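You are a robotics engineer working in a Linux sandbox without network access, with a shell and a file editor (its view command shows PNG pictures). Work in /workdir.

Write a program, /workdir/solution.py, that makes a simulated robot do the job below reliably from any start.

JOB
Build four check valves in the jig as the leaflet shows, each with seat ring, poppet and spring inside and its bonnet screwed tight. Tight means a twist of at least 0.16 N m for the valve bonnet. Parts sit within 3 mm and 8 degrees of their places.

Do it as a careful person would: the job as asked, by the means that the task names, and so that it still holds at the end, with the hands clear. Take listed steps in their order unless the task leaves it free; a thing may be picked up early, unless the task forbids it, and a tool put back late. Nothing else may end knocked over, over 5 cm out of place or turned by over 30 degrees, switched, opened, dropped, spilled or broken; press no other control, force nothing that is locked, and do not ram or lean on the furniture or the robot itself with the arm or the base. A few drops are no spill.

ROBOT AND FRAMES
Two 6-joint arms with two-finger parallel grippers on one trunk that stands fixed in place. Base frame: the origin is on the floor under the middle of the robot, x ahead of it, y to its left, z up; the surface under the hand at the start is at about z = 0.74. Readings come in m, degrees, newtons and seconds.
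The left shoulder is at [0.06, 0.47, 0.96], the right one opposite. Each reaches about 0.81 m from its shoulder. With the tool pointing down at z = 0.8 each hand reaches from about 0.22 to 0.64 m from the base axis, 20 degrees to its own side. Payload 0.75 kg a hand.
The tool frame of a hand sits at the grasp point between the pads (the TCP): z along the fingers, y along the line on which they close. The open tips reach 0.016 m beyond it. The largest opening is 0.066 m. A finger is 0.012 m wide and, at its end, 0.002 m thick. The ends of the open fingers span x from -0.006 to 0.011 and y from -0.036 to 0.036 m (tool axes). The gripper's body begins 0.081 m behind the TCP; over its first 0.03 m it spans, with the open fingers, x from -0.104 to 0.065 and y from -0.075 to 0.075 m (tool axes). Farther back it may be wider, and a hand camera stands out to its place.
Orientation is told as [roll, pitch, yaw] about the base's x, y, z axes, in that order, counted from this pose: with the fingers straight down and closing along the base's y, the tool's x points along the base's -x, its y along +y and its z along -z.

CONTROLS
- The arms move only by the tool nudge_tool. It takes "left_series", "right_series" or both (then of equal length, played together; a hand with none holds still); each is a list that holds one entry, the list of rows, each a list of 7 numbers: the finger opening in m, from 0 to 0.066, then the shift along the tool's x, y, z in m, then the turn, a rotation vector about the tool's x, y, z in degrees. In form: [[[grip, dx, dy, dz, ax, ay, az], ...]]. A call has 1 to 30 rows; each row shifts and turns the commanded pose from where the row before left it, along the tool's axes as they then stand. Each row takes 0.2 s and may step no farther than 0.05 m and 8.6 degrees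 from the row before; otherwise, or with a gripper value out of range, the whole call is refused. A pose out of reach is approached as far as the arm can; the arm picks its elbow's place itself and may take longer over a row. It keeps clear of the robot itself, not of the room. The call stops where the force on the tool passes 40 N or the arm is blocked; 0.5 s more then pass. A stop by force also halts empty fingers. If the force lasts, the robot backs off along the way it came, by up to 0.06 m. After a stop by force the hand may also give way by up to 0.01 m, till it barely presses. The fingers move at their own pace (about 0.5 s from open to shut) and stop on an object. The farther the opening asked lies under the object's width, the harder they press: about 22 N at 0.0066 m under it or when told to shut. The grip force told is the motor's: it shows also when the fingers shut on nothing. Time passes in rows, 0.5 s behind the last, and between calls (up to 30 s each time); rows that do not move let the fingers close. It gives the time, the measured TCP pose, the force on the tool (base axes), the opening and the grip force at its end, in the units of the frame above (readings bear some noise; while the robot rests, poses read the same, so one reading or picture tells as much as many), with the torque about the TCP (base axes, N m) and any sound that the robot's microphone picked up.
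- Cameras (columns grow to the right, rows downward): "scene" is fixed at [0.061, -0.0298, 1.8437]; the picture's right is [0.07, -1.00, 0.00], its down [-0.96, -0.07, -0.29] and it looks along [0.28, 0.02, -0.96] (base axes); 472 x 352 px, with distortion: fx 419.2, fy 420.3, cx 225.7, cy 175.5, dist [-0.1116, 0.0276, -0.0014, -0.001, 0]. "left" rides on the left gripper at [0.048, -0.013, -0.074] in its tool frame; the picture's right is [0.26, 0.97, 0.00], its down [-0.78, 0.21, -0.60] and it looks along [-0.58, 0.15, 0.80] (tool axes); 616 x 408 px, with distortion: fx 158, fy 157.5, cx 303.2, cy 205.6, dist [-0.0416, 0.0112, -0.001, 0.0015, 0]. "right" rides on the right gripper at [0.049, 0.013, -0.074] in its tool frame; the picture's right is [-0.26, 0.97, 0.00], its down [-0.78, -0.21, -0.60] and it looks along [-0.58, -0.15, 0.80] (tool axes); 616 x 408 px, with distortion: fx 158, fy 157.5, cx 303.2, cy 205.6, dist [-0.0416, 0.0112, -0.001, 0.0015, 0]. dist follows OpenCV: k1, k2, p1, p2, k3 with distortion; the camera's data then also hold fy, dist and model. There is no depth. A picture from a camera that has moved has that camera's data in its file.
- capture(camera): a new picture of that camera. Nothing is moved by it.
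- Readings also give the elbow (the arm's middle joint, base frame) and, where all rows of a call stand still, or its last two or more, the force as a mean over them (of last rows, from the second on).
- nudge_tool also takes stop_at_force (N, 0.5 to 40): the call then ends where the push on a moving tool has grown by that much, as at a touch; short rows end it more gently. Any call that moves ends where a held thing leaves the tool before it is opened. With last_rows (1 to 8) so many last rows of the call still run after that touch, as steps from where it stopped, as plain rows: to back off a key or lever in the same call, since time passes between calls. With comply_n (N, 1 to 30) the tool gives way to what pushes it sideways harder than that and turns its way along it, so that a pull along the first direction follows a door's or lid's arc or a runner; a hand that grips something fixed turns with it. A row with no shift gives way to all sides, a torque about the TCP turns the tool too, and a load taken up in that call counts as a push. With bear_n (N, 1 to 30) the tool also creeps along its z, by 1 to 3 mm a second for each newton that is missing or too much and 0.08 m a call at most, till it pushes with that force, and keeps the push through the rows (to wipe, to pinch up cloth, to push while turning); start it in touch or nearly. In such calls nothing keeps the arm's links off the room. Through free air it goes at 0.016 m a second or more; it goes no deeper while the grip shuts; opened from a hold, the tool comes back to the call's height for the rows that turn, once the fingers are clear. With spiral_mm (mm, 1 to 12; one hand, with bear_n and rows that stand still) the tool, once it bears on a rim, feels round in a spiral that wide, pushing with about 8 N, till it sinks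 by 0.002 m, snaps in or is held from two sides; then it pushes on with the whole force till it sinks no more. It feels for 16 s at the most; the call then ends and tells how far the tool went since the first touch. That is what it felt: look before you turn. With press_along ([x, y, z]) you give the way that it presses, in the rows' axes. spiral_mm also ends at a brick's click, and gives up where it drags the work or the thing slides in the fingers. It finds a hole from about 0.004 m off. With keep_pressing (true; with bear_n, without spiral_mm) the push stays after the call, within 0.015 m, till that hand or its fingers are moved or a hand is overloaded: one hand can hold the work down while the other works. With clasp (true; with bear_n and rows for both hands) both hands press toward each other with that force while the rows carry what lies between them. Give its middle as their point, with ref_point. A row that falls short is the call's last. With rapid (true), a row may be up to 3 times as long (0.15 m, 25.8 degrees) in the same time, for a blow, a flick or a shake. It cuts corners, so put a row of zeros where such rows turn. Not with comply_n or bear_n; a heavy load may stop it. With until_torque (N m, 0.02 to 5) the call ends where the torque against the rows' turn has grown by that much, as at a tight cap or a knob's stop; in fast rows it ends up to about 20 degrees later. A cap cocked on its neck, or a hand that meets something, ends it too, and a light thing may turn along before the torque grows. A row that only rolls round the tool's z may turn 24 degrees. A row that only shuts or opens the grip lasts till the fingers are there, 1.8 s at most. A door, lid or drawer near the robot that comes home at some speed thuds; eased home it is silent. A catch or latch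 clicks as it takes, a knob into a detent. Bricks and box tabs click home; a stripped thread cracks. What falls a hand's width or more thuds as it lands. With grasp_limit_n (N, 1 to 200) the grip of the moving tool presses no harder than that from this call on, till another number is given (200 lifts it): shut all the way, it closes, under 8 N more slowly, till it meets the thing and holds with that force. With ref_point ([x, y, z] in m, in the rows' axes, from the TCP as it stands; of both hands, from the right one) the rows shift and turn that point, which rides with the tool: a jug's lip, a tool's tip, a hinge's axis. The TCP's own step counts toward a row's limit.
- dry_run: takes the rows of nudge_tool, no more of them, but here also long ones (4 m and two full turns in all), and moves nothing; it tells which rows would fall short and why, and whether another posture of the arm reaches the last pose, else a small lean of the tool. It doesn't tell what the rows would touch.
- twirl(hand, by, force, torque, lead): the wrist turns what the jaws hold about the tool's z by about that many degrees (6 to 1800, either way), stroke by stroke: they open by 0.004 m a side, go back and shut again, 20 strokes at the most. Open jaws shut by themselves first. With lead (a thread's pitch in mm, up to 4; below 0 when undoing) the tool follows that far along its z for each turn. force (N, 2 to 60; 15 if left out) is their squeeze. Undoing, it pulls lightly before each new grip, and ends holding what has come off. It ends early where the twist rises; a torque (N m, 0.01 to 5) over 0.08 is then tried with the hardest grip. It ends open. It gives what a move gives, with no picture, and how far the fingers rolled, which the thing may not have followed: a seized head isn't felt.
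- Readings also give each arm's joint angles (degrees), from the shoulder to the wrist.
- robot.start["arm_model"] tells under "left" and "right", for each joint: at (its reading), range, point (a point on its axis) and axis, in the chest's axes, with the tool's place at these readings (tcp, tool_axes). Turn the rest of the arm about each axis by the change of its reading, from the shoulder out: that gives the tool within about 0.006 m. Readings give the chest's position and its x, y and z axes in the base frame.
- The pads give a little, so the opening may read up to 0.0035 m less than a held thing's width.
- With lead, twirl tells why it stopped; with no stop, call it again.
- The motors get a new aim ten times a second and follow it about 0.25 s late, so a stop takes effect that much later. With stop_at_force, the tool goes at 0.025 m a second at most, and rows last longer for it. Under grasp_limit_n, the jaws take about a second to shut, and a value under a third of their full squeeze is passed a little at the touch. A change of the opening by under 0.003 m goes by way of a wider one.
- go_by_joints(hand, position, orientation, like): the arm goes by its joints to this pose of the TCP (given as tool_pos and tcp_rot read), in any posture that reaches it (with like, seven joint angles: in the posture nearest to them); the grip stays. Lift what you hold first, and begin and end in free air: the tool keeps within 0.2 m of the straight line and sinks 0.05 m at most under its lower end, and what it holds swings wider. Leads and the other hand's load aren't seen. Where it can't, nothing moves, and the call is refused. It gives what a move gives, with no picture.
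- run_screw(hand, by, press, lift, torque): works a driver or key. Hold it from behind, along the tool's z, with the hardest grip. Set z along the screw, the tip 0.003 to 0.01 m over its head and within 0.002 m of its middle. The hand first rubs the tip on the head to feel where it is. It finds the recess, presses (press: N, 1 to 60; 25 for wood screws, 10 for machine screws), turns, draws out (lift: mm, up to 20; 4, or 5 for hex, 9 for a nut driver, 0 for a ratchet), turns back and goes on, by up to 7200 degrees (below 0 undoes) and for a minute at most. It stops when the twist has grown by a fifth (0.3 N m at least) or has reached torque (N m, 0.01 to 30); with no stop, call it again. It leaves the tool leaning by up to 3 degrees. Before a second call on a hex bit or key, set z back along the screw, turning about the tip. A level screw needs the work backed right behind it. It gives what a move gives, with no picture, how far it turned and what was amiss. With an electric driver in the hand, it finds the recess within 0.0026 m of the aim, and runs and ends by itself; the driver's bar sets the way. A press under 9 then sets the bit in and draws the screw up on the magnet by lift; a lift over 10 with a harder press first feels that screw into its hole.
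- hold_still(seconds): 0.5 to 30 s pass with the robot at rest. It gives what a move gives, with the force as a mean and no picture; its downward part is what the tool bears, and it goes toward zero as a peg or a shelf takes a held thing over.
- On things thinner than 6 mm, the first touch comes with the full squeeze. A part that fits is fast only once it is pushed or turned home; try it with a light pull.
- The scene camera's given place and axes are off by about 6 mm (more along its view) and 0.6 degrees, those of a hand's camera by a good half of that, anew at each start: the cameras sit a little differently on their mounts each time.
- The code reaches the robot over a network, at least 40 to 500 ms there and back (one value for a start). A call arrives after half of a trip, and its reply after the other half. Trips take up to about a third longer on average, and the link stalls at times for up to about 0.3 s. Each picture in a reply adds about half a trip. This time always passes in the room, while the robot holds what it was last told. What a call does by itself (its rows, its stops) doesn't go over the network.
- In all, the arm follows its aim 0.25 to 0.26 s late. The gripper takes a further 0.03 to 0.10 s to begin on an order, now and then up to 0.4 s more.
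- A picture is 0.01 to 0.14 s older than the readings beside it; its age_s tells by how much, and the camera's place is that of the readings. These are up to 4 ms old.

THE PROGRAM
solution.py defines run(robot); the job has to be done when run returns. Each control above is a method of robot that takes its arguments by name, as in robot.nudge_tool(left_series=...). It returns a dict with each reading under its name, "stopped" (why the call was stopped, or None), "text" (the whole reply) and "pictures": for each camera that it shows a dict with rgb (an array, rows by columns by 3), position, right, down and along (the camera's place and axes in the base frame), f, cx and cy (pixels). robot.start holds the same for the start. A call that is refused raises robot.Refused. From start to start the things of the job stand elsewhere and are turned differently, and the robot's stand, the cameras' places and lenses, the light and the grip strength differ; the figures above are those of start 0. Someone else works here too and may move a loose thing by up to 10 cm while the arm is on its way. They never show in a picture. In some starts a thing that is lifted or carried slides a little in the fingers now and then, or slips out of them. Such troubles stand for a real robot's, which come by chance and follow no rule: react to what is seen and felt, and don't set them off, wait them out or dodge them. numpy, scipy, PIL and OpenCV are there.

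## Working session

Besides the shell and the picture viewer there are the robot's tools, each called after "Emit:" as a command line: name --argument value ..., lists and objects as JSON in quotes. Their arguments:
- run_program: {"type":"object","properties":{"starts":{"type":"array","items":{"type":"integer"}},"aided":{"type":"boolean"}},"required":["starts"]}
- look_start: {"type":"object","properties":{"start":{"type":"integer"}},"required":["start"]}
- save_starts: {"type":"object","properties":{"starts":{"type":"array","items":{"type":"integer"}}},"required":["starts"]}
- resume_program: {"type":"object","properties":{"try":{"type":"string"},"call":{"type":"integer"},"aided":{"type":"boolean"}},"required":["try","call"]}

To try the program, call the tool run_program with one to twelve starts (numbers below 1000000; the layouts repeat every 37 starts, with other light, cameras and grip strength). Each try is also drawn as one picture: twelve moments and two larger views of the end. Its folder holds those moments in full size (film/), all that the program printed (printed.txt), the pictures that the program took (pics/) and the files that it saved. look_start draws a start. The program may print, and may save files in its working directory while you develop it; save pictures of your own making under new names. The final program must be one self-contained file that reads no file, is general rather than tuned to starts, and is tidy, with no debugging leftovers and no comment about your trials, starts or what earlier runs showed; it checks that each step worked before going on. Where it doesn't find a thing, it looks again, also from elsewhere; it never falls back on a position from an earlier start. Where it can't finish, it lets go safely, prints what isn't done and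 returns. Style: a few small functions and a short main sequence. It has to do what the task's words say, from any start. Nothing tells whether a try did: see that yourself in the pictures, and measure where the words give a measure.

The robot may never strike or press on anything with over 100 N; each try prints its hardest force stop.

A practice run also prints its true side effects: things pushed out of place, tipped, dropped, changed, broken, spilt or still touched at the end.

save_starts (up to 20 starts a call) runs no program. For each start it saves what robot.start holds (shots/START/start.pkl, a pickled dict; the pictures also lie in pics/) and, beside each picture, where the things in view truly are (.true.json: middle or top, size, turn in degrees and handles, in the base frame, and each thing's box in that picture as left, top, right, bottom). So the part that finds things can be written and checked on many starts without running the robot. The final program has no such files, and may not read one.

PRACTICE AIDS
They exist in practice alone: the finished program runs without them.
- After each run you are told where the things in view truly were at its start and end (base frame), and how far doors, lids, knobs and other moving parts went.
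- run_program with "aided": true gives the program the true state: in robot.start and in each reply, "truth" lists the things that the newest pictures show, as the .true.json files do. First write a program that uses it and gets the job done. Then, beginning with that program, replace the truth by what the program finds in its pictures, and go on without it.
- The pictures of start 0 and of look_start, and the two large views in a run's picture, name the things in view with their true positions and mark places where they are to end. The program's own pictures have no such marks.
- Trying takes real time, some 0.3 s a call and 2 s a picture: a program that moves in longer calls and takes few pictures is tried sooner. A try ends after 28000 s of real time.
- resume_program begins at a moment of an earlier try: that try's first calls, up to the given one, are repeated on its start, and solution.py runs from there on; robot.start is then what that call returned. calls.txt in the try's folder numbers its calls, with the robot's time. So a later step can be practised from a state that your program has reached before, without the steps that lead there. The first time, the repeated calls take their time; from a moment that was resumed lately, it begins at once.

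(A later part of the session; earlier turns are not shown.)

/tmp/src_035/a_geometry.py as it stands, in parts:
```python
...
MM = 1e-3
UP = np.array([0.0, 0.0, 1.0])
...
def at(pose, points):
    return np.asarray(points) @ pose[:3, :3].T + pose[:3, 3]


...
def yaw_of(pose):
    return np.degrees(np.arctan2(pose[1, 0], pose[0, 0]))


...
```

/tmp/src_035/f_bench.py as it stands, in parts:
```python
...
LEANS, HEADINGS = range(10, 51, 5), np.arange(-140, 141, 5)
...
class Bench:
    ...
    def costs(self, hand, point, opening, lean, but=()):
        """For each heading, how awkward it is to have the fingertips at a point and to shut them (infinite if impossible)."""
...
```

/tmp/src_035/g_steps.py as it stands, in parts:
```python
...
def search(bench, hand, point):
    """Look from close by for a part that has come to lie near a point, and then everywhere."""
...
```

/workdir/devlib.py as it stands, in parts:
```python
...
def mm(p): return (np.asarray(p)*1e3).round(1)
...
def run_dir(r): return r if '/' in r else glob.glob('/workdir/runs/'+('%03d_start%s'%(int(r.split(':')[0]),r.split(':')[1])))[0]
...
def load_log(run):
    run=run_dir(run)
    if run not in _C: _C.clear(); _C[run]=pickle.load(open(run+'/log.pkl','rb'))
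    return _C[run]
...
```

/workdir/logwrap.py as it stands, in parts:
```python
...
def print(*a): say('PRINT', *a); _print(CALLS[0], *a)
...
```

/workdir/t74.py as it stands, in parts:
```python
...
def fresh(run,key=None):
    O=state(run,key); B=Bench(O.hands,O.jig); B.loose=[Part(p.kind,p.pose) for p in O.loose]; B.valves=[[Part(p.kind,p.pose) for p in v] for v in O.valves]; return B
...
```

```bash
cd /workdir && sed -n 290,560p src/g*.py; cat logwrap.py
```

```text
        raise Mishap("the jig is not where it was")
    hand.offset = bench.jig @ inv(view.pose @ seen) @ hand.offset
    view.pose, view.hidden = bench.jig @ inv(seen), plain
    return view


def sight_target(bench, hand, n, carried=False):
    """Look at the load and at what it is to go in or on. Gives the pose, on the nest's floor, to centre it on."""
    kind, view, place = hand.load.kind, look_at_jig(bench, hand), bench.nests[n].copy()
    if sight_load(hand, view, covers_of(bench, n), slides(kind) if carried else np.zeros((1, 3))) < 0.3 and carried:
        raise Mishap(f"the {kind.name} is not seen in the fingers")
    if bench.valves[n]:
        index = 2 if kind is SPRING else 0
        guide = bench.valves[n][index]
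        pose, share = track(view, guide.kind, guide.pose, [1, 1, 0.5, 0, 0, 2 * guide.kind.six_sided], covers_of(bench, n, index))
        place[:2, 3] = (pose if share > 0.35 else guide.pose)[:2, 3]
    return place


def feel_in(bench, hand, n, heading, place, error):
    """Centre the load, which lies by error off its seen place, and lower it. Gives where its foot ends, and if that is inside."""
    kind = hand.load.kind
    hand.move(holding_over(hand, frame(-error) @ place, kind.entry + 8 * MM, heading), rests=1)
    place, foot = sight_target(bench, hand, n), hand.load.pose[:3, 3]
    hand.centre(foot, at(place, (kind.entry + 2.7 * MM) * UP) - error, 0.45 * MM)
    depth = max(kind.release, kind.entry - at(hand.pose, TIP)[2] + at(hand.pose, foot)[2])
    hand.sink(foot, PLATE + depth, 3 * MM)
    if kind is BODY and at(hand.pose, foot)[2] > PLATE + depth + 2 * MM:
        hand.wiggle(4 * MM)
        hand.sink(foot, PLATE + depth, 3 * MM)
    place = sight_target(bench, hand, n)
    miss = at(hand.pose, hand.load.pose[:3, 3]) - place[:3, 3]
    return miss, miss[2] < depth + 2.2 * MM and norm(miss[:2]) < 4.5 * MM


def insert(bench, hand, n, heading):
    """Carry the load to a nest, feel it in, and let go once it is seen to be inside.

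    A camera leaves doubt along its line of sight, so each landing on the rim is used to weigh the errors along it."""
    kind, depths = hand.load.kind, np.linspace(-5, 5, 41)
    bench.travel(hand, holding_over(hand, bench.nests[n], kind.entry + 16 * MM, heading))
    place = sight_target(bench, hand, n, carried=True)
    errors = np.outer(depths * MM, unit(at(hand.pose, hand.load.middle) - at(hand.pose, hand.mount[:3, 3])))
    doubt = 1.5 * np.log1p((depths / 1.5) ** 2)
    for _ in range(8):
        miss, inside = feel_in(bench, hand, n, heading, place, errors[doubt.argmin()])
        if inside:
            return let_go(hand)
        feet = (miss + errors) / MM
        doubt += 0.7 * np.log1p((feet[:, 2] - kind.entry / MM) ** 2) + 2.5 * np.exp(-np.sum(feet[:, :2] ** 2, 1) / 1.5)
    raise Mishap(f"the {kind.name} does not go in")


def sight_placed(bench, hand, kind, n, heights):
    """Look for a part on top of valve n at one of these heights. Gives its pose, or None."""
    view, covers = look_at_jig(bench, hand), covers_of(bench, n, KINDS.index(kind))
    guesses = [pose for height in heights for pose in turned(kind, bench.nests[n] @ frame(height * UP))]
    pose, share = locate(view, kind, guesses, [1, 1, 2, 0, 0, 15 * kind.six_sided], covers)
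    if kind is SPRING:
        share = sample(materials(view)["dark"], view.pixel(at(pose, prism(6.5, 19, 16)))[None]).mean() - 0.15
    return pose if share > 0.48 else None


def confirm(bench, hand, kind, n, from_here=True):
    """Whether a part is seen to rest in its place, from where the hand is or else from above; if so it is listed there."""
    top = at(bench.nests[n], (max(kind.seat + kind.height, BODY.height) + 0.045) * UP)
    for shift in [None] * from_here + [(0.01, 0, 0), (0.025, 0.015, -0.01), (-0.02, -0.02, -0.01)]:
        if shift:
            bench.travel(hand, looking_at(hand, top + shift))
        pose = sight_placed(bench, hand, kind, n, [kind.seat])
        if pose is not None:
            bench.valves[n].append(Part(kind, pose))
            return True
    return False


def empty(bench, hand):
    """Get a hand into free air, with its load put back where it came from."""
    if hand.width < 4 * MM:
        hand.load = None
    elif hand.grip == 0 and not hand.load:
        hand.set_grip(min(OPEN, hand.width + 10 * MM))
    if hand.adrift or hand.pose[2, 3] < TABLE + 0.12:
        hand.rise(0.03)
    if hand.load:
        hand.load.width = hand.width
        sight_load(hand, hand.look(), shifts=slides(hand.load.kind))
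        set_down(bench, hand, hand.origin)


def recover(bench):
    """Empty the hands, and find whatever has gone astray."""
    for hand in bench.hands:
        empty(bench, hand)
    hand = min(bench.hands, key=lambda hand: hand.pose[2, 3])
    search(bench, hand, at(hand.pose, TIP))


def persist(bench, step, *details):
    """Do a step, and after a mishap clear up and begin it again."""
    for attempt in range(12):
        try:
            if attempt:
                recover(bench)
            return step(bench, *details)
        except Mishap as mishap:
            trouble = mishap
            print("trying again:", mishap)
    raise Stuck(str(trouble))


def bring(bench, way, n=None):
    """Follow a plan to valve n, or else to a free spot. False if there is none."""
    if way:
        hand, part, lean, heading, goal = way
        bench.failures.append((hand, part.middle, heading))
        pick(bench, hand, part, lean, heading)
        if n is None:
            set_down(bench, hand, goal)
        else:
            insert(bench, hand, n, heading_of(goal))
            if not confirm(bench, hand, part.kind, n):
                raise Mishap(f"the {part.kind.name} does not rest in its place")
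        bench.failures.pop()
    return bool(way)


def raise_fallen(bench):
    for _ in range(6):
        if not any(bring(bench, plan_raising(bench, part)) for part in bench.loose if not part.stands):
            return


def clear_behind_jig(bench):
    """Fetch the parts from between the jig and the leaflet, where built valves would bar the way."""
    raise_fallen(bench)
    for _ in range(8):
        behind = [part for part in bench.loose if (np.abs(at(inv(bench.station), part.middle)[:2] - (0.1, 0)) < (0.06, 0.135)).all()]
        if not any(bring(bench, plan(bench, [part])) for part in behind if part.stands):
            return


def fit(bench, kind, n):
    """Bring a part of this kind into valve n, by way of a free spot if no one hand can take it there."""
    nearer = min(bench.hands, key=lambda hand: apart_by(SHOULDER[hand.side], bench.nests[n][:3, 3]))
    if bench.missing(kind) > 0 and confirm(bench, nearer, kind, n, from_here=False):
        return
    for turn in range(1, 7):
        raise_fallen(bench)
        if bring(bench, plan(bench, bench.standing(kind), n), n):
            return
        if turn != 4 and bring(bench, plan(bench, bench.standing(kind))):
            continue
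        if kind is RING and any(drag_clear(bench, ring) for ring in bench.standing(kind)):
            recover(bench)
        else:
            survey(bench)
    raise Stuck(f"no {kind.name} is to be found within reach")


# ---------------------------------------------------------------- screwing a bonnet tight

WIDE, TIGHT_HEIGHT, TIGHT_TWIST = 0.05, 28 * MM, 0.35


def plan_strokes(bench, n):
    """The hand, lean and middle heading with most room for strokes of a sixth of a turn."""
    options = []
    for hand in bench.hands:
        for lean in LEANS:
            costs = bench.costs(hand, at(bench.nests[n], 44 * MM * UP), WIDE, lean, bench.valves[n])
            worst = np.max([np.roll(costs, k) for k in range(-6, 7)], 0) + lean / 15
            options.append((worst.min(), hand, lean, HEADINGS[worst.argmin()]))
    if not cheapest(options):
        raise Stuck("there is no room to turn the bonnet")
    return cheapest(options)


def twist(hand):
    return hand.read("moment") @ hand.pose[:3, 2]


def screw(bench, n):
    """Turn a bonnet clockwise stroke by stroke until it is felt to be tight and seen to be down."""
    hand, lean, middle = plan_strokes(bench, n)
    bonnet = bench.valves[n][-1]

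    def arc(start, end, height=44 * MM):
        return [tips_at(np.r_[bonnet.pose[:2, 3], PLATE + height], lean, heading)
                for heading in np.linspace(start, end, 2 + int(abs(end - start) / 5))]

    def sight():
        pose = sight_placed(bench, hand, BONNET, n, [30.5 * MM, TIGHT_HEIGHT, BONNET.seat])
        if pose is None:
            raise Mishap("the bonnet is not seen on its valve")
        bonnet.pose = pose

    hand.grip = WIDE
    bench.travel(hand, arc(middle, middle, 0.095)[0])
    sight()
    start = middle + sixth(yaw_of(bonnet.pose) + 30 - middle)
    hand.move(*arc(middle, start, 0.085))
    for stroke in range(30):
        hand.settle(arc(start, start)[0], MM, MM, 4)
        if stroke % 6 == 0:
            look_at_jig(bench, hand)
            hand.settle(arc(start, start)[0], MM, MM, 4)
        hand.set_grip(0)
        try:
            hand.move(*arc(start, middle - 30)[1:], learn=0.3, rests=2, until_torque=0.25)
        except Stopped:
            pivot = frame(bonnet.pose[:3, 3] + hand.aim[:3, 3] - hand.pose[:3, 3])
            for _ in range(3):
                if twist(hand) > -TIGHT_TWIST:
                    hand.send([pivot @ frame(turn=np.radians(-3) * UP) @ inv(pivot) @ hand.aim], rests=3)
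        felt = -twist(hand)
        hand.set_grip(WIDE)
        if felt > TIGHT_TWIST or hand.adrift:
            break
        start = middle + 30
        hand.move(*arc(middle - 30, start)[1:])
    hand.rise(0.05)
    sight()
    if felt < TIGHT_TWIST or bonnet.pose[2, 3] > PLATE + TIGHT_HEIGHT + 2 * MM:
        raise Mishap("the bonnet is not yet tight")
    bench.tight.add(n)


# ---------------------------------------------------------------- the job

def build(bench):
    """Follow the leaflet: one kind of part after the other, each for all four valves."""
    persist(bench, survey)
    persist(bench, clear_behind_jig)
    for kind, n in itertools.product(KINDS, np.argsort([abs(nest[1, 3]) for nest in bench.nests])):
        persist(bench, fit, kind, n)
        if kind is BONNET:
            persist(bench, screw, n)


def park(bench):
    for hand in bench.hands:
        empty(bench, hand)
        bench.travel(hand, rest_pose(hand))


def run(robot):
    hands, bench = [Hand(robot, side) for side in SHOULDER], None
    try:
        bench = set_up(hands)
        build(bench)
    except Stuck as reason:
        print("stopped:", reason)
        print("not done:", bench.unfinished() if bench else "all four valves")
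    try:
        if bench:
            persist(bench, park)
    except Stuck as reason:
        print("the hands could not be parked:", reason)


import pickle, base64, io, sys, time, traceback
np.set_printoptions(precision=4, suppress=True, linewidth=200)
LOG = []; CALLS = [globals().get('BASE', 0)]; TXT = open('log.txt', 'w'); RB = []; _print = print
def mm(p): return (np.asarray(p)*1e3).round(1)
def say(*a): _print(CALLS[0], *a, file=TXT, flush=True)
def print(*a): say('PRINT', *a); _print(CALLS[0], *a)
def note(*a): LOG.append(('note', {}, {'note': a}))
class Logged:
    def __init__(s, r):
        s.r = r; s.start = r.start; s.Refused = r.Refused; LOG.append(('start', {}, r.start)); s.truth = r.start.get('truth'); RB.append(s)
    def __getattr__(s, n):
        def f(**k):
            r = getattr(s.r, n)(**k); CALLS[0] += 1; keep = dict(r, call=CALLS[0]); s.truth = r.get('truth', s.truth)
            keep['pictures'] = {c: dict(p, rgb=None) for c, p in r.get('pictures', {}).items()}
            LOG.append((n, k, keep))
            odd = [l for l in r['text'].split('\n') if not l.startswith(('left', 'right', 'chest', 'time', 'truth', 'stops so', 'stopped'))] if n != 'capture' else []
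            if odd or r['stopped']: say('   !', n, r['stopped'], str(odd)[:300])
            return r
        return f
def tr(name, p):
    T = [t for t in RB[0].truth or [] if name in t['name']]
    if not T: return ''
    t = min(T, key=lambda t: norm(np.array(t['centre'])-p))
    return 'T%s z%s tilt %s yaw %s' % (mm(np.array(t['centre'][:2])-p[:2]), mm(np.array(t['foot_top_z'])-PLATE), t['tilt'], t['yaw'])
def checkpoint(name, B, *more):
    keep = [(h.robot, h.reading) for h in B.hands]
    for h in B.hands: h.robot = h.reading = None
    class P(pickle.Pickler):
        def persistent_id(s, o): return o.name if isinstance(o, Kind) else '#'+o.__name__ if isinstance(o, type) and globals().get(o.__name__) is o and 'scipy' not in o.__module__ else None
    f = io.BytesIO(); P(f).dump((B, *more)); note('checkpoint', name, CALLS[0], f.getvalue())
    for h, k in zip(B.hands, keep): h.robot, h.reading = k
def restore(robot):
    class U(pickle.Unpickler):
        def persistent_load(s, o): return globals()[o[1:]] if o[0]=='#' else [k for k in KINDS if k.name == o][0]
    x = U(io.BytesIO(base64.b64decode(STATE))).load()
    for h in x[0].hands: h.robot, h.reading = robot, robot.start; h.__dict__.setdefault('posture', [50, 15, 0, 80, 0, 84, 50]); h.__dict__.setdefault('origin', None); h.__dict__.setdefault('trim', np.zeros(6))
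    x[0].__dict__.setdefault('tight', set()); x[0].__dict__.setdefault('failures', []); x[0].__dict__.setdefault('phantoms', [])
    return x
def hook(name, before=None, after=None, owner=None):
    f = getattr(owner, name) if owner else globals().get(name)
    if f is None: return
    def g(*a, **k):
        if before: before(*a, **k)
        r = f(*a, **k)
        if after: after(r, *a, **k)
        return r
    if owner: setattr(owner, name, g)
    else: globals()[name] = g
def _desc(p): return '%s yaw %.1f tilt %.1f' % (mm(p[:3,3]), yaw_of(p), np.degrees(np.arccos(min(1, p[2,2]))))
LAST = {}
def _tracked(r, view, kind, pose, *a, **k): note('fit', kind.name, inv(view.pose)@r[0], r[1]); LAST['share'] = r[1]
_track = track; _locate = locate
def track(view, kind, *a, **k):
    r = _track(view, kind, *a, **k)
    if not LAST.get('multi'): _tracked(r, view, kind, None)
    return r
def locate(view, kind, *a, **k):
    LAST['multi'] = True; r = _locate(view, kind, *a, **k); LAST['multi'] = False; _tracked(r, view, kind, None)
    return r
hook('track_jig', after=lambda r, *a, **k: (note('jig', r[0], r[2]), LAST.update(jig=r[2])))
hook('look', after=lambda v, h: note('view', h.side, v.pose, h.mount, v.opening), owner=Hand)
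hook('survey', after=lambda r, B, *a: say('survey', [(p.kind.name[:3]+'_'*(not p.stands), *mm(p.middle[:2]).round().astype(int).tolist()) for p in B.loose], [sum(p.kind is k for p in B.loose) for k in KINDS], 'trays', trays(B)))
def trays(B): return [(*mm(p[k[1], :2]).tolist(), round(float(yaw_of(TRAY_TURNS[k[0]])), 1)) for p, v in zip(TRAY_PLACES, B.tray_votes) for k in [np.unravel_index(v.argmax(), v.shape)]]
def _g(h): return mm(at(h.load.pose, h.load.kind.grip_height*UP)-TIP)
def _over(h, place): return mm(at(h.pose, h.load.pose[:3,3])-place[:3,3])
hook('pick', lambda B, h, p, *a: (LAST.update(c0=CALLS[0]), say(' pick', p.kind.name, h.side, tuple(int(x) for x in a), _desc(p.pose), '%.2f' % p.likeness)),
     lambda r, B, h, p, *a: say('   gripped', mm(h.width), h.read('grasp_force'), _g(h)))
hook('close_in', after=lambda r, h, p, l, hd: say('   closed in', mm(at(h.pose, TIP)-p.hold(hd)[0])))
hook('set_grip', after=lambda r, h, o: o == 0 and LAST.get('c0') and (say('   shut', mm(h.width), mm(at(h.pose, TIP))), LAST.update(c0=0)), owner=Hand)
hook('sight_loose', after=lambda r, v, p, *a: say('   loose', _desc(p.pose), '%.2f' % LAST['share'], tr(p.kind.name, p.middle)))
def _load0(h, *a, **k): LAST['load'] = h.load.pose.copy()
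def _load1(r, h, *a, **k):
    d = vector(inv(LAST['load'])@h.load.pose)
    say('   load', _g(h), 'change', mm(d[:3]), np.degrees(d[3:]).round(1), '%.2f' % r, 'w', mm(h.width), tr(h.load.kind.name, at(h.pose, h.load.middle)))
hook('sight_load', _load0, _load1)
hook('sight_target', after=lambda r, B, h, n, *a, **k: (LAST.update(place=r), say('   target', mm(r[:2,3]-B.nests[n][:2,3]), '%.2f' % LAST['share'], 'jig %.2f' % LAST['jig'], 'off', mm(at(h.offset, r[:3,3])-r[:3,3]), 'AT', _over(h, r))))
hook('insert', lambda B, h, n, hd: say(' insert', n, '%.0f' % hd))
hook('feel_in', after=lambda r, B, h, n, hd, p, e: say('   FELT', h.load.kind.name, mm(r[0]), r[1], 'error', mm(e), 'tips %.1f' % mm(at(h.pose, TIP)[2]-PLATE), h.read('force')))
hook('set_down', lambda B, h, p, *a: say(' set_down', mm(at(p, TIP)), 'lean %.0f heading %.0f' % (lean_of(p), heading_of(p))), lambda r, B, *a: say('   put', _desc(B.loose[-1].pose)))
hook('drag_clear', lambda B, p: say(' drag', mm(p.middle)))
def _p0(h, pt, *a): LAST.update(path=[at(h.pose, pt)], pt=pt)
hook('step', after=lambda r, h, *a: LAST['path'].append(at(h.pose, LAST['pt'])), owner=Hand)
hook('centre', _p0, lambda r, h, pt, t, w: say('     centre', ' '.join('%.1f,%.1f,%.1f' % tuple(mm(p-t)) for p in LAST['path'])), owner=Hand)
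hook('sink', _p0, lambda r, h, pt, z, *a: say('     sink', ' '.join('%.1f,%.1f,%.1f' % tuple(mm(p-np.r_[LAST['path'][0][:2], z])) for p in LAST['path']), 'fz %.0f' % h.read('force')[2]), owner=Hand)
hook('wiggle', after=lambda r, h, *a: say('     wiggled', a, mm(at(h.pose, TIP)), h.read('force')), owner=Hand)
hook('settle', before=lambda h, *a, **k: LAST.update(c=CALLS[0]), after=lambda r, h, g, *a, **k: CALLS[0]-LAST['c'] > 4 and say('     settle', r, CALLS[0]-LAST['c'], mm(at(h.pose, TIP)-at(g, TIP))), owner=Hand)
hook('confirm', after=lambda r, B, h, k, n, *a, **kw: say('   CONFIRM', k.name, n, r and _desc(inv(B.nests[n])@B.valves[n][-1].pose), '%.2f' % LAST['share'], tr(k.name, B.nests[n][:3,3]+.03*UP)))
hook('sight_placed', after=lambda r, B, h, k, n, *a: say('   placed', k.name, n, r is not None and _desc(inv(B.nests[n])@r), '%.2f' % LAST['share']))
hook('search', after=lambda r, B, *a: say('searched', [B.missing(k) for k in KINDS], [(p.kind.name[:3], *mm(p.middle[:2]).round().astype(int).tolist(), round(p.likeness, 2), p.stands) for p in B.loose[-2:]]))
hook('plan_strokes', after=lambda r, B, n: say(' strokes', n, r[0].side, r[1:]))
hook('twist', after=lambda r, h: say('   twist %.2f' % r, 'w', mm(h.read('gripper_width')), 'hd %.1f' % heading_of(h.pose)))
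DONE = []
_persist = persist
def persist(B, step, *d):
    key = ' '.join([step.__name__.replace('g', 'survey') if step.__name__ == 'g' else step.__name__]+[getattr(x, 'name', str(x)) for x in d])
    if globals().get('SKIP') and not DONE and key != SKIP: return
    if globals().get('NOSCREW') and key.startswith('screw'): B.tight.add(d[0]); return
    if globals().get('STOP') and key.startswith(STOP): raise KeyboardInterrupt
    DONE.append(key); say('STEP', key, 't=%.0f' % max(h.reading['time_s'] for h in B.hands)); checkpoint(key, B)
    return _persist(B, step, *d)
if globals().get('SKIP'):
    set_up = lambda hands: restore(RB[0])[0]
    _init = Hand.__init__
    Hand.__init__ = lambda s, *a: None
_run = run
def run(robot):
    t = time.time()
    try: _run(Logged(robot))
    except KeyboardInterrupt: pass
    except Exception:
        say(traceback.format_exc()); raise
    finally:
        pickle.dump(LOG, open('log.pkl', 'wb')); say('END real %.0f s' % (time.time()-t))
```

```bash
cd /workdir && grep -n "def " /tmp/src_027/g_steps.py /tmp/src_027/c_hand.py | head -80; sed -n '/def steer/,/def set_grip/p' /tmp/src_027/c_hand.py; sed -n '/^def holding_over/,/^def sight_placed/p;/^def let_go/,/^def set_down/p' /tmp/src_027/g_steps.py; sed -n '/^BODY/,/^KINDS/p' /tmp/src_027/e_parts.py
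```

```text
/tmp/src_027/g_steps.py:5:def set_up(hands):
/tmp/src_027/g_steps.py:22:def survey(bench):
/tmp/src_027/g_steps.py:38:def looking_at(hand, point):
/tmp/src_027/g_steps.py:48:def search(bench, hand, point):
/tmp/src_027/g_steps.py:60:def free_spot(bench, hand, lean, kind):
/tmp/src_027/g_steps.py:71:def plan(bench, parts, n=None):
/tmp/src_027/g_steps.py:103:def sight_loose(view, part, doubt, least=0.4):
/tmp/src_027/g_steps.py:113:def approach(bench, hand, part, lean, heading):
/tmp/src_027/g_steps.py:132:def pick(bench, hand, part, lean, heading):
/tmp/src_027/g_steps.py:153:def sight_load(hand, view, covers=(), shifts=STILL):
/tmp/src_027/g_steps.py:169:def holding_over(hand, place, height, heading, keyed=False):
/tmp/src_027/g_steps.py:175:def load_over(hand, place):
/tmp/src_027/g_steps.py:179:def lower(hand, place, height, heading, keyed=False, wiggle=0):
/tmp/src_027/g_steps.py:192:def let_go(hand):
/tmp/src_027/g_steps.py:200:def set_down(bench, hand, place, heading):
/tmp/src_027/g_steps.py:218:def covers_of(bench, n, count=None):
/tmp/src_027/g_steps.py:222:def look_at_jig(bench, hand):
/tmp/src_027/g_steps.py:238:def sight_target(bench, hand, n, slid=False):
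/tmp/src_027/g_steps.py:251:def insert(bench, hand, n, heading):
/tmp/src_027/g_steps.py:267:def sight_placed(bench, hand, kind, n, heights):
/tmp/src_027/g_steps.py:275:def confirm(bench, hand, kind, n):
/tmp/src_027/g_steps.py:289:def empty(bench, hand):
/tmp/src_027/g_steps.py:302:def recover(bench):
/tmp/src_027/g_steps.py:310:def persist(bench, step, *details):
/tmp/src_027/g_steps.py:323:def bring(bench, parts, n=None):
/tmp/src_027/g_steps.py:339:def clear_behind_jig(bench):
/tmp/src_027/g_steps.py:347:def fit(bench, kind, n):
/tmp/src_027/g_steps.py:362:def plan_strokes(bench, n):
/tmp/src_027/g_steps.py:376:def twist(hand):
/tmp/src_027/g_steps.py:380:def screw(bench, n):
/tmp/src_027/g_steps.py:385:    def arc(start, end, height=44 * MM):
/tmp/src_027/g_steps.py:389:    def sight():
/tmp/src_027/g_steps.py:428:def build(bench):
/tmp/src_027/g_steps.py:438:def park(bench):
/tmp/src_027/g_steps.py:444:def run(robot):
/tmp/src_027/c_hand.py:21:def both_fingers(points, opening):
/tmp/src_027/c_hand.py:30:    def __init__(self, robot, side):
/tmp/src_027/c_hand.py:42:    def camera_pose(picture):
/tmp/src_027/c_hand.py:47:    def read(self, name):
/tmp/src_027/c_hand.py:50:    def read_pose(self):
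/tmp/src_027/c_hand.py:55:    def model(self, joints, bend):
/tmp/src_027/c_hand.py:59:    def joints_for(self, pose):
/tmp/src_027/c_hand.py:62:    def aim_for(self, joints, sliding=0):
/tmp/src_027/c_hand.py:68:    def reaches(self, pose, spare=1.0):
/tmp/src_027/c_hand.py:77:    def joints(self):
/tmp/src_027/c_hand.py:81:    def pose(self):
/tmp/src_027/c_hand.py:84:    def look(self):
/tmp/src_027/c_hand.py:92:    def hide_fingers(self, view):
/tmp/src_027/c_hand.py:98:    def send(self, aims, rests=0, **options):
/tmp/src_027/c_hand.py:114:    def jump(self, pose):
/tmp/src_027/c_hand.py:125:    def rise(self, height):
/tmp/src_027/c_hand.py:133:    def steer(self, way, learn=0.5, rests=0, boldness=1, sinking=False, **options):
/tmp/src_027/c_hand.py:146:    def move(self, *goals, pace=0.02, **options):
/tmp/src_027/c_hand.py:153:    def settle(self, goal, level=0.7 * MM, height=1.5 * MM, tries=8):
/tmp/src_027/c_hand.py:162:    def wiggle(self, radius):
/tmp/src_027/c_hand.py:167:    def set_grip(self, opening, **options):
    def steer(self, way, learn=0.5, rests=0, boldness=1, sinking=False, **options):
        """Go through these joint angles, and learn from what is missed at the end."""
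        joints, sliding, aims = self.joints, 0, []
        for wanted in way:
            joints, sliding = wanted, np.clip(sliding + (wanted - joints) / JOINT_SLACK, -1, 1)
            sliding[1] = 1 if sinking else sliding[1]
            aims.append(self.aim_for(joints, boldness * sliding))
        self.send(between(self.aim, aims[0], 0.048, 8.4, 4) + aims[1:], rests, **options)
        if np.abs(joints - self.joints).max() > np.radians(12):
            self.aim, self.adrift = self.read_pose(), True
            raise Mishap(f"the {self.side} arm did not get where it was sent")
        self.trim = np.clip(self.trim + learn * np.clip(joints - self.joints, -0.02, 0.02), -0.03, 0.03)

    def move(self, *goals, pace=0.02, **options):
        """Go straight from goal to goal."""
        if not all(self.reaches(goal, 0) for goal in goals):
            raise Mishap(f"the way is out of the {self.side} arm's reach")
        poses = [pose for a, b in zip((self.pose, *goals), goals) for pose in between(a, b, pace, 6)]
        self.steer([self.joints_for(pose) for pose in poses], **options)

    def settle(self, goal, level=0.7 * MM, height=1.5 * MM, tries=8):
        """Move until the fingertips are that near to where the goal puts them."""
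        for attempt in range(tries):
            self.move(goal, learn=0.3, boldness=1 - 0.03 * attempt)
            miss = at(self.pose, TIP) - at(goal, TIP)
            if norm(miss[:2]) < level and abs(miss[2]) < height:
                return True
        return False

    def wiggle(self, radius):
        """Go once round a small level circle, keeping up the downward push."""
        angles = np.linspace(0, 2.5 * np.pi, 11)
        self.send([frame(radius * np.array([np.cos(a), np.sin(a), 0])) @ self.aim for a in angles] + [self.aim])

    def set_grip(self, opening, **options):
def holding_over(hand, place, height, heading, keyed=False):
    """The tool's pose with the load upright at this height over a place; a keyed load keeps its flats in line."""
    turn = heading - heading_of(place @ inv(hand.load.pose))
    return place @ frame(height * UP, np.radians(turn - keyed * sixth(turn)) * UP) @ inv(hand.load.pose)


def load_over(hand, place):
    return at(inv(place) @ hand.pose, hand.load.pose[:3, 3])


def lower(hand, place, height, heading, keyed=False, wiggle=0):
    """Lower the load by small steps until its foot is at this height over a place, or rests on something."""
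    stalls = 0
    for _ in range(20):
        before = load_over(hand, place)[2]
        if before < height + 0.7 * MM or stalls == 3:
            break
        hand.move(holding_over(hand, place, max(before - (3 + stalls) * MM, height - MM), heading, keyed), learn=0, sinking=True)
        if wiggle and stalls and before - load_over(hand, place)[2] < 0.6 * MM and before > height + 2.5 * MM:
            hand.wiggle(wiggle + stalls * MM)
        stalls = stalls + 1 if before - load_over(hand, place)[2] < 0.6 * MM else 0


def let_go(hand):
def let_go(hand):
    """Ease off, open and rise."""
    """Ease off, open and rise."""
    kind, hand.load = hand.load.kind, None
    kind, hand.load = hand.load.kind, None
    hand.steer([hand.joints], learn=0)
    hand.steer([hand.joints], learn=0)
    hand.set_grip(kind.opening)
    hand.set_grip(kind.opening)
    hand.rise(kind.height - kind.grip_height + 0.03)
    hand.rise(kind.height - kind.grip_height + 0.03)




def set_down(bench, hand, place, heading):
def set_down(bench, hand, place, heading):
    """Stand the load on the table, or just beside that place if something else has come to stand there."""
    bench.travel(hand, holding_over(hand, place, 60 * MM, heading))
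    view = hand.look()
    sight_load(hand, view, shifts=SLID)
    bench.notice([row for row in detect(view) if row[0] > 0.84])
    if any(apart_by(part.pose, place) < part.kind.radius + hand.load.kind.radius + 4 * MM for part in bench.loose):
        place = free_spot(bench, hand, lean_of(hand.pose), hand.load.kind)
        bench.travel(hand, holding_over(hand, place, 60 * MM, heading))
    hand.move(holding_over(hand, place, 14 * MM, heading), rests=1)
    sight_load(hand, hand.look(), shifts=SLID)
    lower(hand, place, -6 * MM, heading)
    bench.loose.append(Part(hand.load.kind, frame(place[:3, 3], np.radians(yaw_of(hand.pose @ hand.load.pose)) * UP)))
    let_go(hand)


# ---------------------------------------------------------------- putting a part in its valve

def covers_of(bench, n, count=None):
    return [(NEST, bench.nests[n])] + [(part.kind.shape, part.pose) for part in bench.valves[n][:count]]


def look_at_jig(bench, hand):
    """Take a picture, and correct the arm's readings by where it shows the jig."""
    view = hand.look()
    plain = view.hidden.copy()
    for part in bench.parts:
        view.hide(at(part.pose, part.kind.shape.points))
    if hand.load:
        view.hide(at(hand.load.pose, hand.load.kind.shape.points), inv(hand.mount))
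    seen, _, share = track_jig(view, inv(view.pose) @ bench.jig, (5, 3, 2, 1.5))
    if share < 0.45:
        raise Mishap("the jig is not where it was")
    hand.offset = bench.jig @ inv(view.pose @ seen) @ hand.offset
    view.pose, view.hidden = bench.jig @ inv(seen), plain
    return view


def sight_target(bench, hand, n, slid=False):
    """Look at the load and at what it is to go in or on. Gives the pose, on the nest's floor, to centre it on."""
    view, place = look_at_jig(bench, hand), bench.nests[n].copy()
    if sight_load(hand, view, covers_of(bench, n), SLID if slid else STILL) < 0.3 and slid:
        raise Mishap(f"the {hand.load.kind.name} is not seen in the fingers")
    if bench.valves[n]:
        index = 2 if hand.load.kind is SPRING else 0
        guide = bench.valves[n][index]
        pose, share = track(view, guide.kind, guide.pose, [1, 1, 0.5, 0, 0, 2 * guide.kind.six_sided], covers_of(bench, n, index))
        place[:2, 3] = (pose if share > 0.35 else guide.pose)[:2, 3]
    return place


def insert(bench, hand, n, heading):
    """Carry the load to a nest, feel it in, and let go once it is seen to be inside."""
    kind, keyed = hand.load.kind, hand.load.kind is BODY
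    bench.travel(hand, holding_over(hand, bench.nests[n], kind.entry + 14 * MM, heading, keyed))
    place = sight_target(bench, hand, n, slid=True)
    for _ in range(6):
        hand.move(holding_over(hand, place, kind.entry + 5 * MM, heading, keyed), rests=1)
        place = sight_target(bench, hand, n)
        hand.settle(holding_over(hand, place, kind.entry + 2.5 * MM, heading, keyed), 0.6 * MM, 1.5 * MM, 10)
        lower(hand, place, kind.release, heading, keyed, 3 * MM)
        miss = load_over(hand, sight_target(bench, hand, n))
        if miss[2] < (kind.entry + kind.release) / 2 + MM and norm(miss[:2]) < 2.2 * MM:
            return let_go(hand)
    raise Mishap(f"the {kind.name} does not go in")


def sight_placed(bench, hand, kind, n, heights):
BODY = Kind("body", "brass", (21, 29.5), (10.4, 0, 0),
            Shape((6, [(16, 0), (16, 14), (0, 14), (0, 0)]),
                  (48, [(15, 14), (15, 26), (14.1, 27), (14.1, 38), (13.3, 40), (11.5, 40), (11.5, 14)])),
            [(1, prism(16, 0, 14, 6)), (1, prism(14.3, 14, 40)), (1.6, prism(11.5, 40, 40))])
RING = Kind("seat ring", "white", (5.7, 20), (40, 36, 14),
            Shape((48, [(10.5, 0), (10.5, 6.8), (10, 7.3), (6.1, 7.3), (6.1, 0)])),
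            [(0.2, prism(10.5, 0, 7)), (1, prism(10.5, 7, 7)), (-0.3, prism(6.1, 7, 7))])
POPPET = Kind("poppet", "steel", (16, 9), (40, 31, 22),
              Shape((48, [(9.25, 0), (10, 0.8), (10, 5.4), (4.6, 5.4), (4.6, 23.6), (3.5, 26), (0, 26), (0, 0)])),
              [(1, prism(10, 1, 5.4)), (1, prism(4.6, 5, 26))])
SPRING = Kind("spring", "dark", (13, 14.5), (48, 33, 28),
              Shape((48, [(7.75, 0), (7.75, 20), (5.6, 20), (5.6, 0)])),
              [(1, prism(7.75, 0, 20))])
BONNET = Kind("bonnet", "brass", (13, 34), (40, 32.5, 33),
              Shape((6, [(17, 0), (17, 22), (0, 22), (0, 0)]),
                    (48, [(15.2, 22), (15.2, 23.5), (13.4, 25.6), (7.3, 25.6), (7.3, 44), (6.9, 46), (4.1, 46), (4.1, 22)])),
              [(1, prism(17, 0, 22, 6)), (1, prism(7.3, 22, 46)), (0.3, prism(4.1, 46, 46))])
KINDS = BODY, RING, POPPET, SPRING, BONNET
```

```bash
cd /workdir && ls runs | tr '\n' ' '; cat devlib.py; cat ed.py
```

```text
003_start1 004_start0 005_start0 006_start0 006_start1 007_start0 008_start0 009_start0 010_start1 010_start10 010_start11 010_start12 010_start2 010_start3 010_start4 010_start5 010_start6 010_start7 010_start8 010_start9 011_start2 011_start3 011_start9 012_start2 012_start9 013_start2 013_start9 014_start9 015_start2 015_start7 015_start9 016_start9 017_start9 018_start9 019_start7 019_start9 020_start7 021_start7 022_start9 023_start7 024_start2 024_start7 024_start9 025_start7 026_start0 026_start1 026_start3 026_start4 026_start5 026_start6 027_start13 027_start14 027_start15 027_start16 027_start17 027_start18 027_start19 027_start20 027_start21 027_start22 027_start23 027_start24 028_start1 028_start2 028_start3 029_start1 030_start2 031_start2 032_start1 032_start2 032_start3 033_start2 034_start1 034_start2 034_start3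 035_start13 035_start14 035_start15 035_start16 035_start17 035_start18 035_start19 035_start20 035_start21 035_start22 035_start23 035_start24 import glob,pickle,json,sys,time
for _f in sorted(glob.glob('/workdir/src/[a-y]_*.py')): exec(compile(open(_f).read(),_f,'exec'))
np.set_printoptions(precision=4,suppress=True,linewidth=200)
def mm(p): return (np.asarray(p)*1e3).round(1)
def save(n,im): cv2.imwrite(n,np.clip(im[...,::-1] if im.ndim==3 else im,0,255).astype(np.uint8))
def draw(view,items,sc=3,crop=None,gamma=1,r=4):
    rgb=view.rgb if crop is None else cv2.getRectSubPix(view.rgb,(crop[2],crop[3]),(crop[0]+(crop[2]-1)/2,crop[1]+(crop[3]-1)/2))
    o=np.array([0,0] if crop is None else crop[:2])
    im=np.clip(cv2.resize(255*(rgb/255)**gamma,None,fx=sc,fy=sc,interpolation=cv2.INTER_CUBIC),0,255).astype(np.uint8)
    for uv,col in items:
        for p in np.reshape(uv,(-1,2)):
            if np.abs(p).max()<2000: cv2.circle(im,tuple(np.round(((p-o+.5)*sc-.5)*4).astype(int).tolist()),r,col,-1,cv2.LINE_AA,2)
    return im
def tile(ims,n):
    h=max(i.shape[0] for i in ims); w=max(i.shape[1] for i in ims)
    ims=[np.pad(i,((0,h-i.shape[0]),(0,w-i.shape[1]),(0,0))) for i in ims]; ims+=[ims[0]*0]*(-len(ims)%n)
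    return np.vstack([np.hstack(ims[i:i+n]) for i in range(0,len(ims),n)])
def label(im,t):
    im=np.ascontiguousarray(im); cv2.putText(im,t,(3,13),0,.45,(0,0,0),3); cv2.putText(im,t,(3,13),0,.45,(255,255,0),1); return im
KN={k.name:k for k in KINDS}
class Fake:
    def __init__(s,start): s.start=start
def run_dir(r): return r if '/' in r else glob.glob('/workdir/runs/'+('%03d_start%s'%(int(r.split(':')[0]),r.split(':')[1])))[0]
_C={}
def load_log(run):
    run=run_dir(run)
    if run not in _C: _C.clear(); _C[run]=pickle.load(open(run+'/log.pkl','rb'))
    return _C[run]
def views(run,want=None):
    L=load_log(run); reading=None
    cs=[r['call'] for n,k,r in L if n=='capture']; files=dict(zip(cs,sorted(glob.glob(run_dir(run)+'/pics/*.png'),key=lambda f:int(f.split('/')[-1].split('_')[0]))[-len(cs):]))
    for i,(n,k,r) in enumerate(L):
        if 'left_tool_pos' in r: reading=r
        if n=='capture' and (want is None or r['call'] in want):
            ns=[]
            for m,_,q in L[i+1:i+200]:
                if m!='note': break
                ns.append(q['note'])
            p=r['pictures'][k['camera']]; vn=[x for x in ns if x[0]=='view']
            if not vn: continue
            _,side,pose,mount,opening=vn[0]; v=View(dict(p,rgb=cv2.imdecode(p['rgb'],1) if p['rgb'] is not None else cv2.imread(files[r['call']])[...,::-1].copy()),pose); v.picture=p
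            v.side,v.mount,v.opening,v.notes,v.call,v.truth,v.reading=side,mount,opening,ns,r['call'],r.get('truth'),reading
            Hand.hide_fingers(v,v); yield v
def overlay(v):
    it=[]; best={}
    for n in v.notes:
        if n[0]=='fit' and (n[1] not in best or n[3]>best[n[1]][3]-.03): best[n[1]]=n
        if n[0]=='jig': it.append((v.pixel(jig_edges(v,n[1])[:,:3],n[1]),(0,0,255)))
    for n in best.values():
        e,o=KN[n[1]].shape.seen_from(inv(n[2])[:3,3]); it.append((v.pixel(e[:,:3],n[2]),(255,0,0)))
    return it
def state(run,key=None):
    import io
    class U(pickle.Unpickler):
        def persistent_load(s,o): return globals()[o[1:]] if o[0]=='#' else KN[o]
    c=[r['note'] for n,k,r in load_log(run) if n=='note' and r['note'][0]=='checkpoint' and key in (None,r['note'][1])][0]
    B=U(io.BytesIO(c[3])).load()[0]; rd=[r for n,k,r in load_log(run) if r.get('call',0)<=c[2] and 'left_tool_pos' in r][-1]
    for h in B.hands: h.reading=rd
    return B
def crops(items,mode='co',n=6):
    ims=[]
    for run,calls in items:
        for v in views(run,set(calls)):
            it=overlay(v) if 'o' in mode else []
            if 'f' in mode: im=draw(v,it,1,r=2)
            else:
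                u=v.pixel(TIP,inv(v.mount)); im=draw(v,it,2.2,(int(u[0])-55,int(u[1])-100,110,130),r=3)
            ims.append(label(im,'%s %d %s'%(run,v.call,' '.join('%.2f'%n[-1] for n in v.notes if n[0] in('fit','jig'))[:30])))
    save('v/a.png',tile(ims,min(len(ims),n)))
def track_of(run,name,near,rad=.15):
    """print changes in the truth of things of this name"""
    seen={}
    for n,k,r in load_log(run):
        for t in r.get('truth') or []:
            if name in t['name'] and norm(np.array(t['centre'][:2])-near)<rad:
                key=(tuple(np.round(np.array(t['centre'])/.003)),round(t['tilt']/10))
                if key not in seen: seen[key]=1; print(r.get('call'),n,mm(t['centre']),t['tilt'],t['yaw'])
def big(items,n=4,w=170,h=150,sc=2.0,ov=True):
    ims=[]
    for run,calls in items:
        for v in views(run,set(calls)):
            u=v.pixel(TIP,inv(v.mount)); ims.append(label(draw(v,overlay(v) if ov else [],sc,(int(u[0])-w//2,int(u[1])-h+35,w,h),r=3),'%s %d'%(run,v.call)))
    save('v/a.png',tile(ims,n))
import os
def _p(f):
    for c in (f,'/workdir/'+f,'/workdir/src/'+f):
        if os.path.exists(c): return c
    raise FileNotFoundError(f)
def sub(f,a,b,n=1):
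    f=_p(f); s=open(f).read(); assert a in s,(f,a); open(f,'w').write(s.replace(a,b,n))
def cut(f,a,b,new):
    """replace from the start of a up to (not including) b"""
    f=_p(f); s=open(f).read(); i=s.index(a); j=s.index(b,i) if b else len(s); open(f,'w').write(s[:i]+new+s[j:])
```

```bash
cd /workdir && cat > t87.py <<'E'
import re,glob,collections
for run in ('026','027','035'):
    S=collections.defaultdict(list)
    for f in sorted(glob.glob('runs/%s_*/log.txt'%run)):
        cur=None
        for l in open(f):
            m=re.search(r' pick (body|seat ring|poppet|spring|bonnet) (left|right) \((-?\d+), (-?\d+)',l)
            if m: cur=[m[1],int(m[3])]
            if ' insert ' in l and cur: S[cur[0]].append(cur[1])
    for k,v in S.items(): print(run,k,sorted(collections.Counter(v).items()))
E
python t87.py; cat t77.py; grep -E "STEP|END" runs/026_start3/log.txt | awk '{print $1,$3,$4,$5,$6,$7}' | tr '\n' ';'; ls runs/026_start3/pics | wc -l
```

```text
035 body [(10, 22), (15, 15), (20, 3), (25, 5), (30, 5), (35, 1), (40, 1), (50, 1)]
035 seat ring [(10, 20), (15, 33), (20, 6), (25, 26), (30, 15), (35, 16), (40, 5), (45, 3), (50, 1)]
035 poppet [(10, 5), (15, 2), (20, 6), (25, 1), (30, 1), (40, 1)]
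035 spring [(10, 3), (15, 1), (20, 2), (30, 2), (35, 1), (40, 1), (45, 1), (50, 1)]
035 bonnet [(10, 3), (15, 14), (25, 2), (40, 5), (50, 2)]
from devlib import *
from t74 import fresh
def surveyed(run):
    B=fresh(run); c0=[int(l.split()[0]) for l in open(run_dir(run)+'/log.txt') if 'STEP' in l][:2]; found=[]
    V=list(views(run,set(range(c0[0],c0[1]+1))))[:10]
    for v in V: B.notice_trays(v); found+=detect(v)
    B.notice(apart(found)); return B
def d(w): return w and (w[0].side,w[1].kind.name,w[2],round(float(w[3])),mm(at(w[4],TIP)).tolist(),round(lean_of(w[4])),round(heading_of(w[4])))
if __name__=='__main__':
    B=surveyed('27:23'); print(mm(B.jig[:3,3]))
    for p in B.loose:
        if p.middle[0]>B.jig[0,3]+.03: print(p.kind.name,mm(p.middle),mm(at(inv(B.station),p.middle)),d(plan(B,[p])))
    rng=np.random.default_rng(1)
    for k in KINDS:
        for _ in range(4):
            while True:
                s=np.r_[rng.uniform([.33,-.33],[.58,.33]),TABLE]
                if B.gaps(s[None],B.blocks())[0].min()>.03: break
            p=Part(k,resting(k,s,rng.uniform(-180,180),k.sprawl)); B.loose.append(p); t=time.time()
            print(k.name,mm(p.middle),round(p.azimuth),d(plan_raising(B,p)),'%.1f'%(time.time()-t)); B.loose.pop()
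58 clear_behind_jig t=110   ;98 fit body 1 t=191 ;127 fit body 0 t=243 ;157 fit body 2 t=297 ;186 fit body 3 t=347 ;244 fit seat ring 1 t=451;270 fit seat ring 0 t=494;301 fit seat ring 2 t=549;331 fit seat ring 3 t=601;386 fit poppet 1 t=706 ;441 fit poppet 0 t=795 ;472 fit poppet 2 t=850 ;503 fit poppet 3 t=906 ;568 fit spring 1 t=1031 ;594 fit spring 0 t=1073 ;624 fit spring 2 t=1128 ;759 fit spring 3 t=1380 ;1180 recover t=2198   ;1282 real 2973 s  ;794
```

```bash
cd /workdir && cat > t88.py <<'E'
from devlib import *
import collections
for run in ('26:3','35:13','27:13'):
    L=load_log(run); C=collections.Counter((n,len(r.get('pictures',{}))) for n,k,r in L if n!='note'); print(run,C, [r['time_s'] for n,k,r in L if 'time_s' in r][-1], open(run_dir(run)+'/log.txt').readlines()[-1], len(glob.glob(run_dir(run)+'/pics/*.png')))
E
python t88.py; grep -m3 " pick" runs/027_start13/log.txt; grep -m3 " insert" runs/027_start13/log.txt
```

```text
26:3 Counter({('nudge_tool', 0): 886, ('capture', 1): 394, ('go_by_joints', 0): 2, ('start', 3): 1}) 2395.9 1282 END real 2973 s
 397
35:13 Counter({('nudge_tool', 0): 2290, ('capture', 1): 600, ('go_by_joints', 0): 5, ('start', 3): 1}) 4944.8 2895 END real 5977 s
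 603
27:13 Counter({('nudge_tool', 0): 1098, ('capture', 1): 253, ('go_by_joints', 0): 6, ('start', 3): 1}) 2852.6 1357 END real 3429 s
 256
114  pick seat ring left (15, np.int64(-25)) [547.1  66.  742. ] yaw 0.0 tilt 0.0
147  pick bonnet right (30, np.int64(20)) [541.2 -11.6 742. ] yaw 50.0 tilt 0.0
176  pick body left (10, np.int64(-10)) [480.3 385.5 742. ] yaw 10.0 tilt 0.0
188  insert 2 -50
221  insert 1 55
252  insert 3 -30
```

```bash
cd /workdir && sed -i 's/(-?\\d+), (-?\\d+)/(-?\\d+),/' t87.py && python t87.py; cat t74.py | head -20; cat > t89.py <<'E'
from devlib import *
from t74 import fresh
for s in range(13,25):
    B=fresh('27:%d'%s); out=[]
    for n in range(4):
        best=[]
        for h in B.hands:
            pt=at(B.nests[n],45*MM*UP); ls=[l for l in LEANS if B.costs(h,pt,.05,l).min()<6]
            best.append(min(ls,default=99))
        out.append(tuple(best))
    print(s,mm(B.jig[:2,3]),round(yaw_of(B.jig)-90,1),out)
E
python t89.py
```

```text
026 body [(10, 13), (15, 3), (20, 3), (25, 4), (35, 3), (45, 2)]
026 seat ring [(10, 9), (15, 3), (20, 6), (25, 4), (30, 2)]
026 poppet [(10, 6), (15, 4), (20, 3), (25, 4), (30, 2), (35, 1)]
026 spring [(10, 1), (15, 3), (20, 2), (25, 3), (30, 2), (35, 1), (40, 1)]
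026 bonnet [(25, 1), (30, 1)]
027 body [(10, 22), (15, 7), (20, 5), (25, 6), (30, 4), (35, 1), (40, 2)]
027 seat ring [(10, 14), (15, 10), (20, 3), (25, 5), (30, 3), (35, 2), (45, 3)]
027 poppet [(10, 12), (15, 5), (20, 6), (25, 1), (30, 4), (35, 1), (40, 1)]
027 spring [(10, 8), (15, 8), (20, 4), (25, 3), (30, 4), (35, 1), (40, 1), (45, 3)]
027 bonnet [(10, 4), (15, 3), (20, 3), (25, 3), (30, 1), (40, 2)]
035 body [(10, 22), (15, 15), (20, 3), (25, 5), (30, 5), (35, 1), (40, 1), (50, 1)]
035 seat ring [(10, 20), (15, 33), (20, 6), (25, 26), (30, 15), (35, 16), (40, 5), (45, 3), (50, 1)]
035 poppet [(10, 5), (15, 2), (20, 6), (25, 1), (30, 1), (40, 1)]
035 spring [(10, 3), (15, 1), (20, 2), (30, 2), (35, 1), (40, 1), (45, 1), (50, 1)]
035 bonnet [(10, 3), (15, 14), (25, 2), (40, 5), (50, 2)]
from devlib import *
from multiprocessing import Pool
def fresh(run,key=None):
    O=state(run,key); B=Bench(O.hands,O.jig); B.loose=[Part(p.kind,p.pose) for p in O.loose]; B.valves=[[Part(p.kind,p.pose) for p in v] for v in O.valves]; return B
def trays(B): return [(*mm(p[k[1], :2]).tolist(), round(float(yaw_of(TRAY_TURNS[k[0]])), 1)) for p, v in zip(TRAY_PLACES, B.tray_votes) for k in [np.unravel_index(v.argmax(), v.shape)]]
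def one(s):
    run='27:%d'%s; B=fresh(run); c0=[int(l.split()[0]) for l in open(run_dir(run)+'/log.txt') if 'STEP' in l][:2]; found=[]; t=time.time(); n=0
    for v in views(run,set(range(c0[0],c0[1]+1))):
        B.notice_trays(v); found+=detect(v); n+=1
        if n==10: break
    B.notice(apart(found)); out='%d trays %s votes %s counts %s %.1fs'%(s,trays(B),B.tray_votes.max((1,2)).round(),[4-B.missing(k) for k in KINDS],time.time()-t)
    t=time.time()
    for p in B.loose:
        w=plan(B,[p],1 if p.middle[1]<0 else 2)
        c=None if w is None else taking(B,w[0],p,w[2])[HEADINGS==w[3]][0]
        if w is None or c>9: out+='\n    %s %s %s'%(p.kind.name,mm(p.middle),w and (w[0].side,w[2],int(w[3]),round(c,1)))
    return out+' %.1fs'%((time.time()-t)/20)
if __name__=='__main__':
    with Pool(2) as P:
        for o in P.map(one,range(13,25)): print(o)
13 [472.9 -14.1] -0.7 [(40, 10), (25, 10), (15, 20), (10, 35)]
14 [469.   35.7] -0.6 [(30, 10), (15, 20), (10, 30), (10, 45)]
15 [575.6 -13.9] -0.3 [(99, 20), (45, 30), (35, 40), (20, 99)]
16 [480.6 -60.4] -0.1 [(99, 10), (40, 10), (25, 10), (10, 25)]
17 [522.3  38.2] 0.4 [(40, 15), (25, 30), (15, 40), (10, 99)]
18 [ 475.1 -105.6] 0.4 [(99, 10), (50, 10), (35, 10), (20, 15)]
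19 [525.  -61.7] 0.0 [(99, 10), (45, 10), (30, 20), (20, 35)]
20 [476.1  37.8] -0.1 [(30, 10), (15, 20), (10, 30), (10, 45)]
21 [524.2  37.3] 0.3 [(40, 15), (25, 30), (15, 40), (10, 99)]
22 [525.1  40.8] 0.3 [(40, 15), (25, 30), (15, 40), (10, 99)]
23 [577.1 -57.2] 0.3 [(99, 10), (99, 20), (40, 30), (30, 45)]
24 [527.7  41.6] 0.4 [(40, 15), (25, 30), (15, 45), (10, 99)]
```

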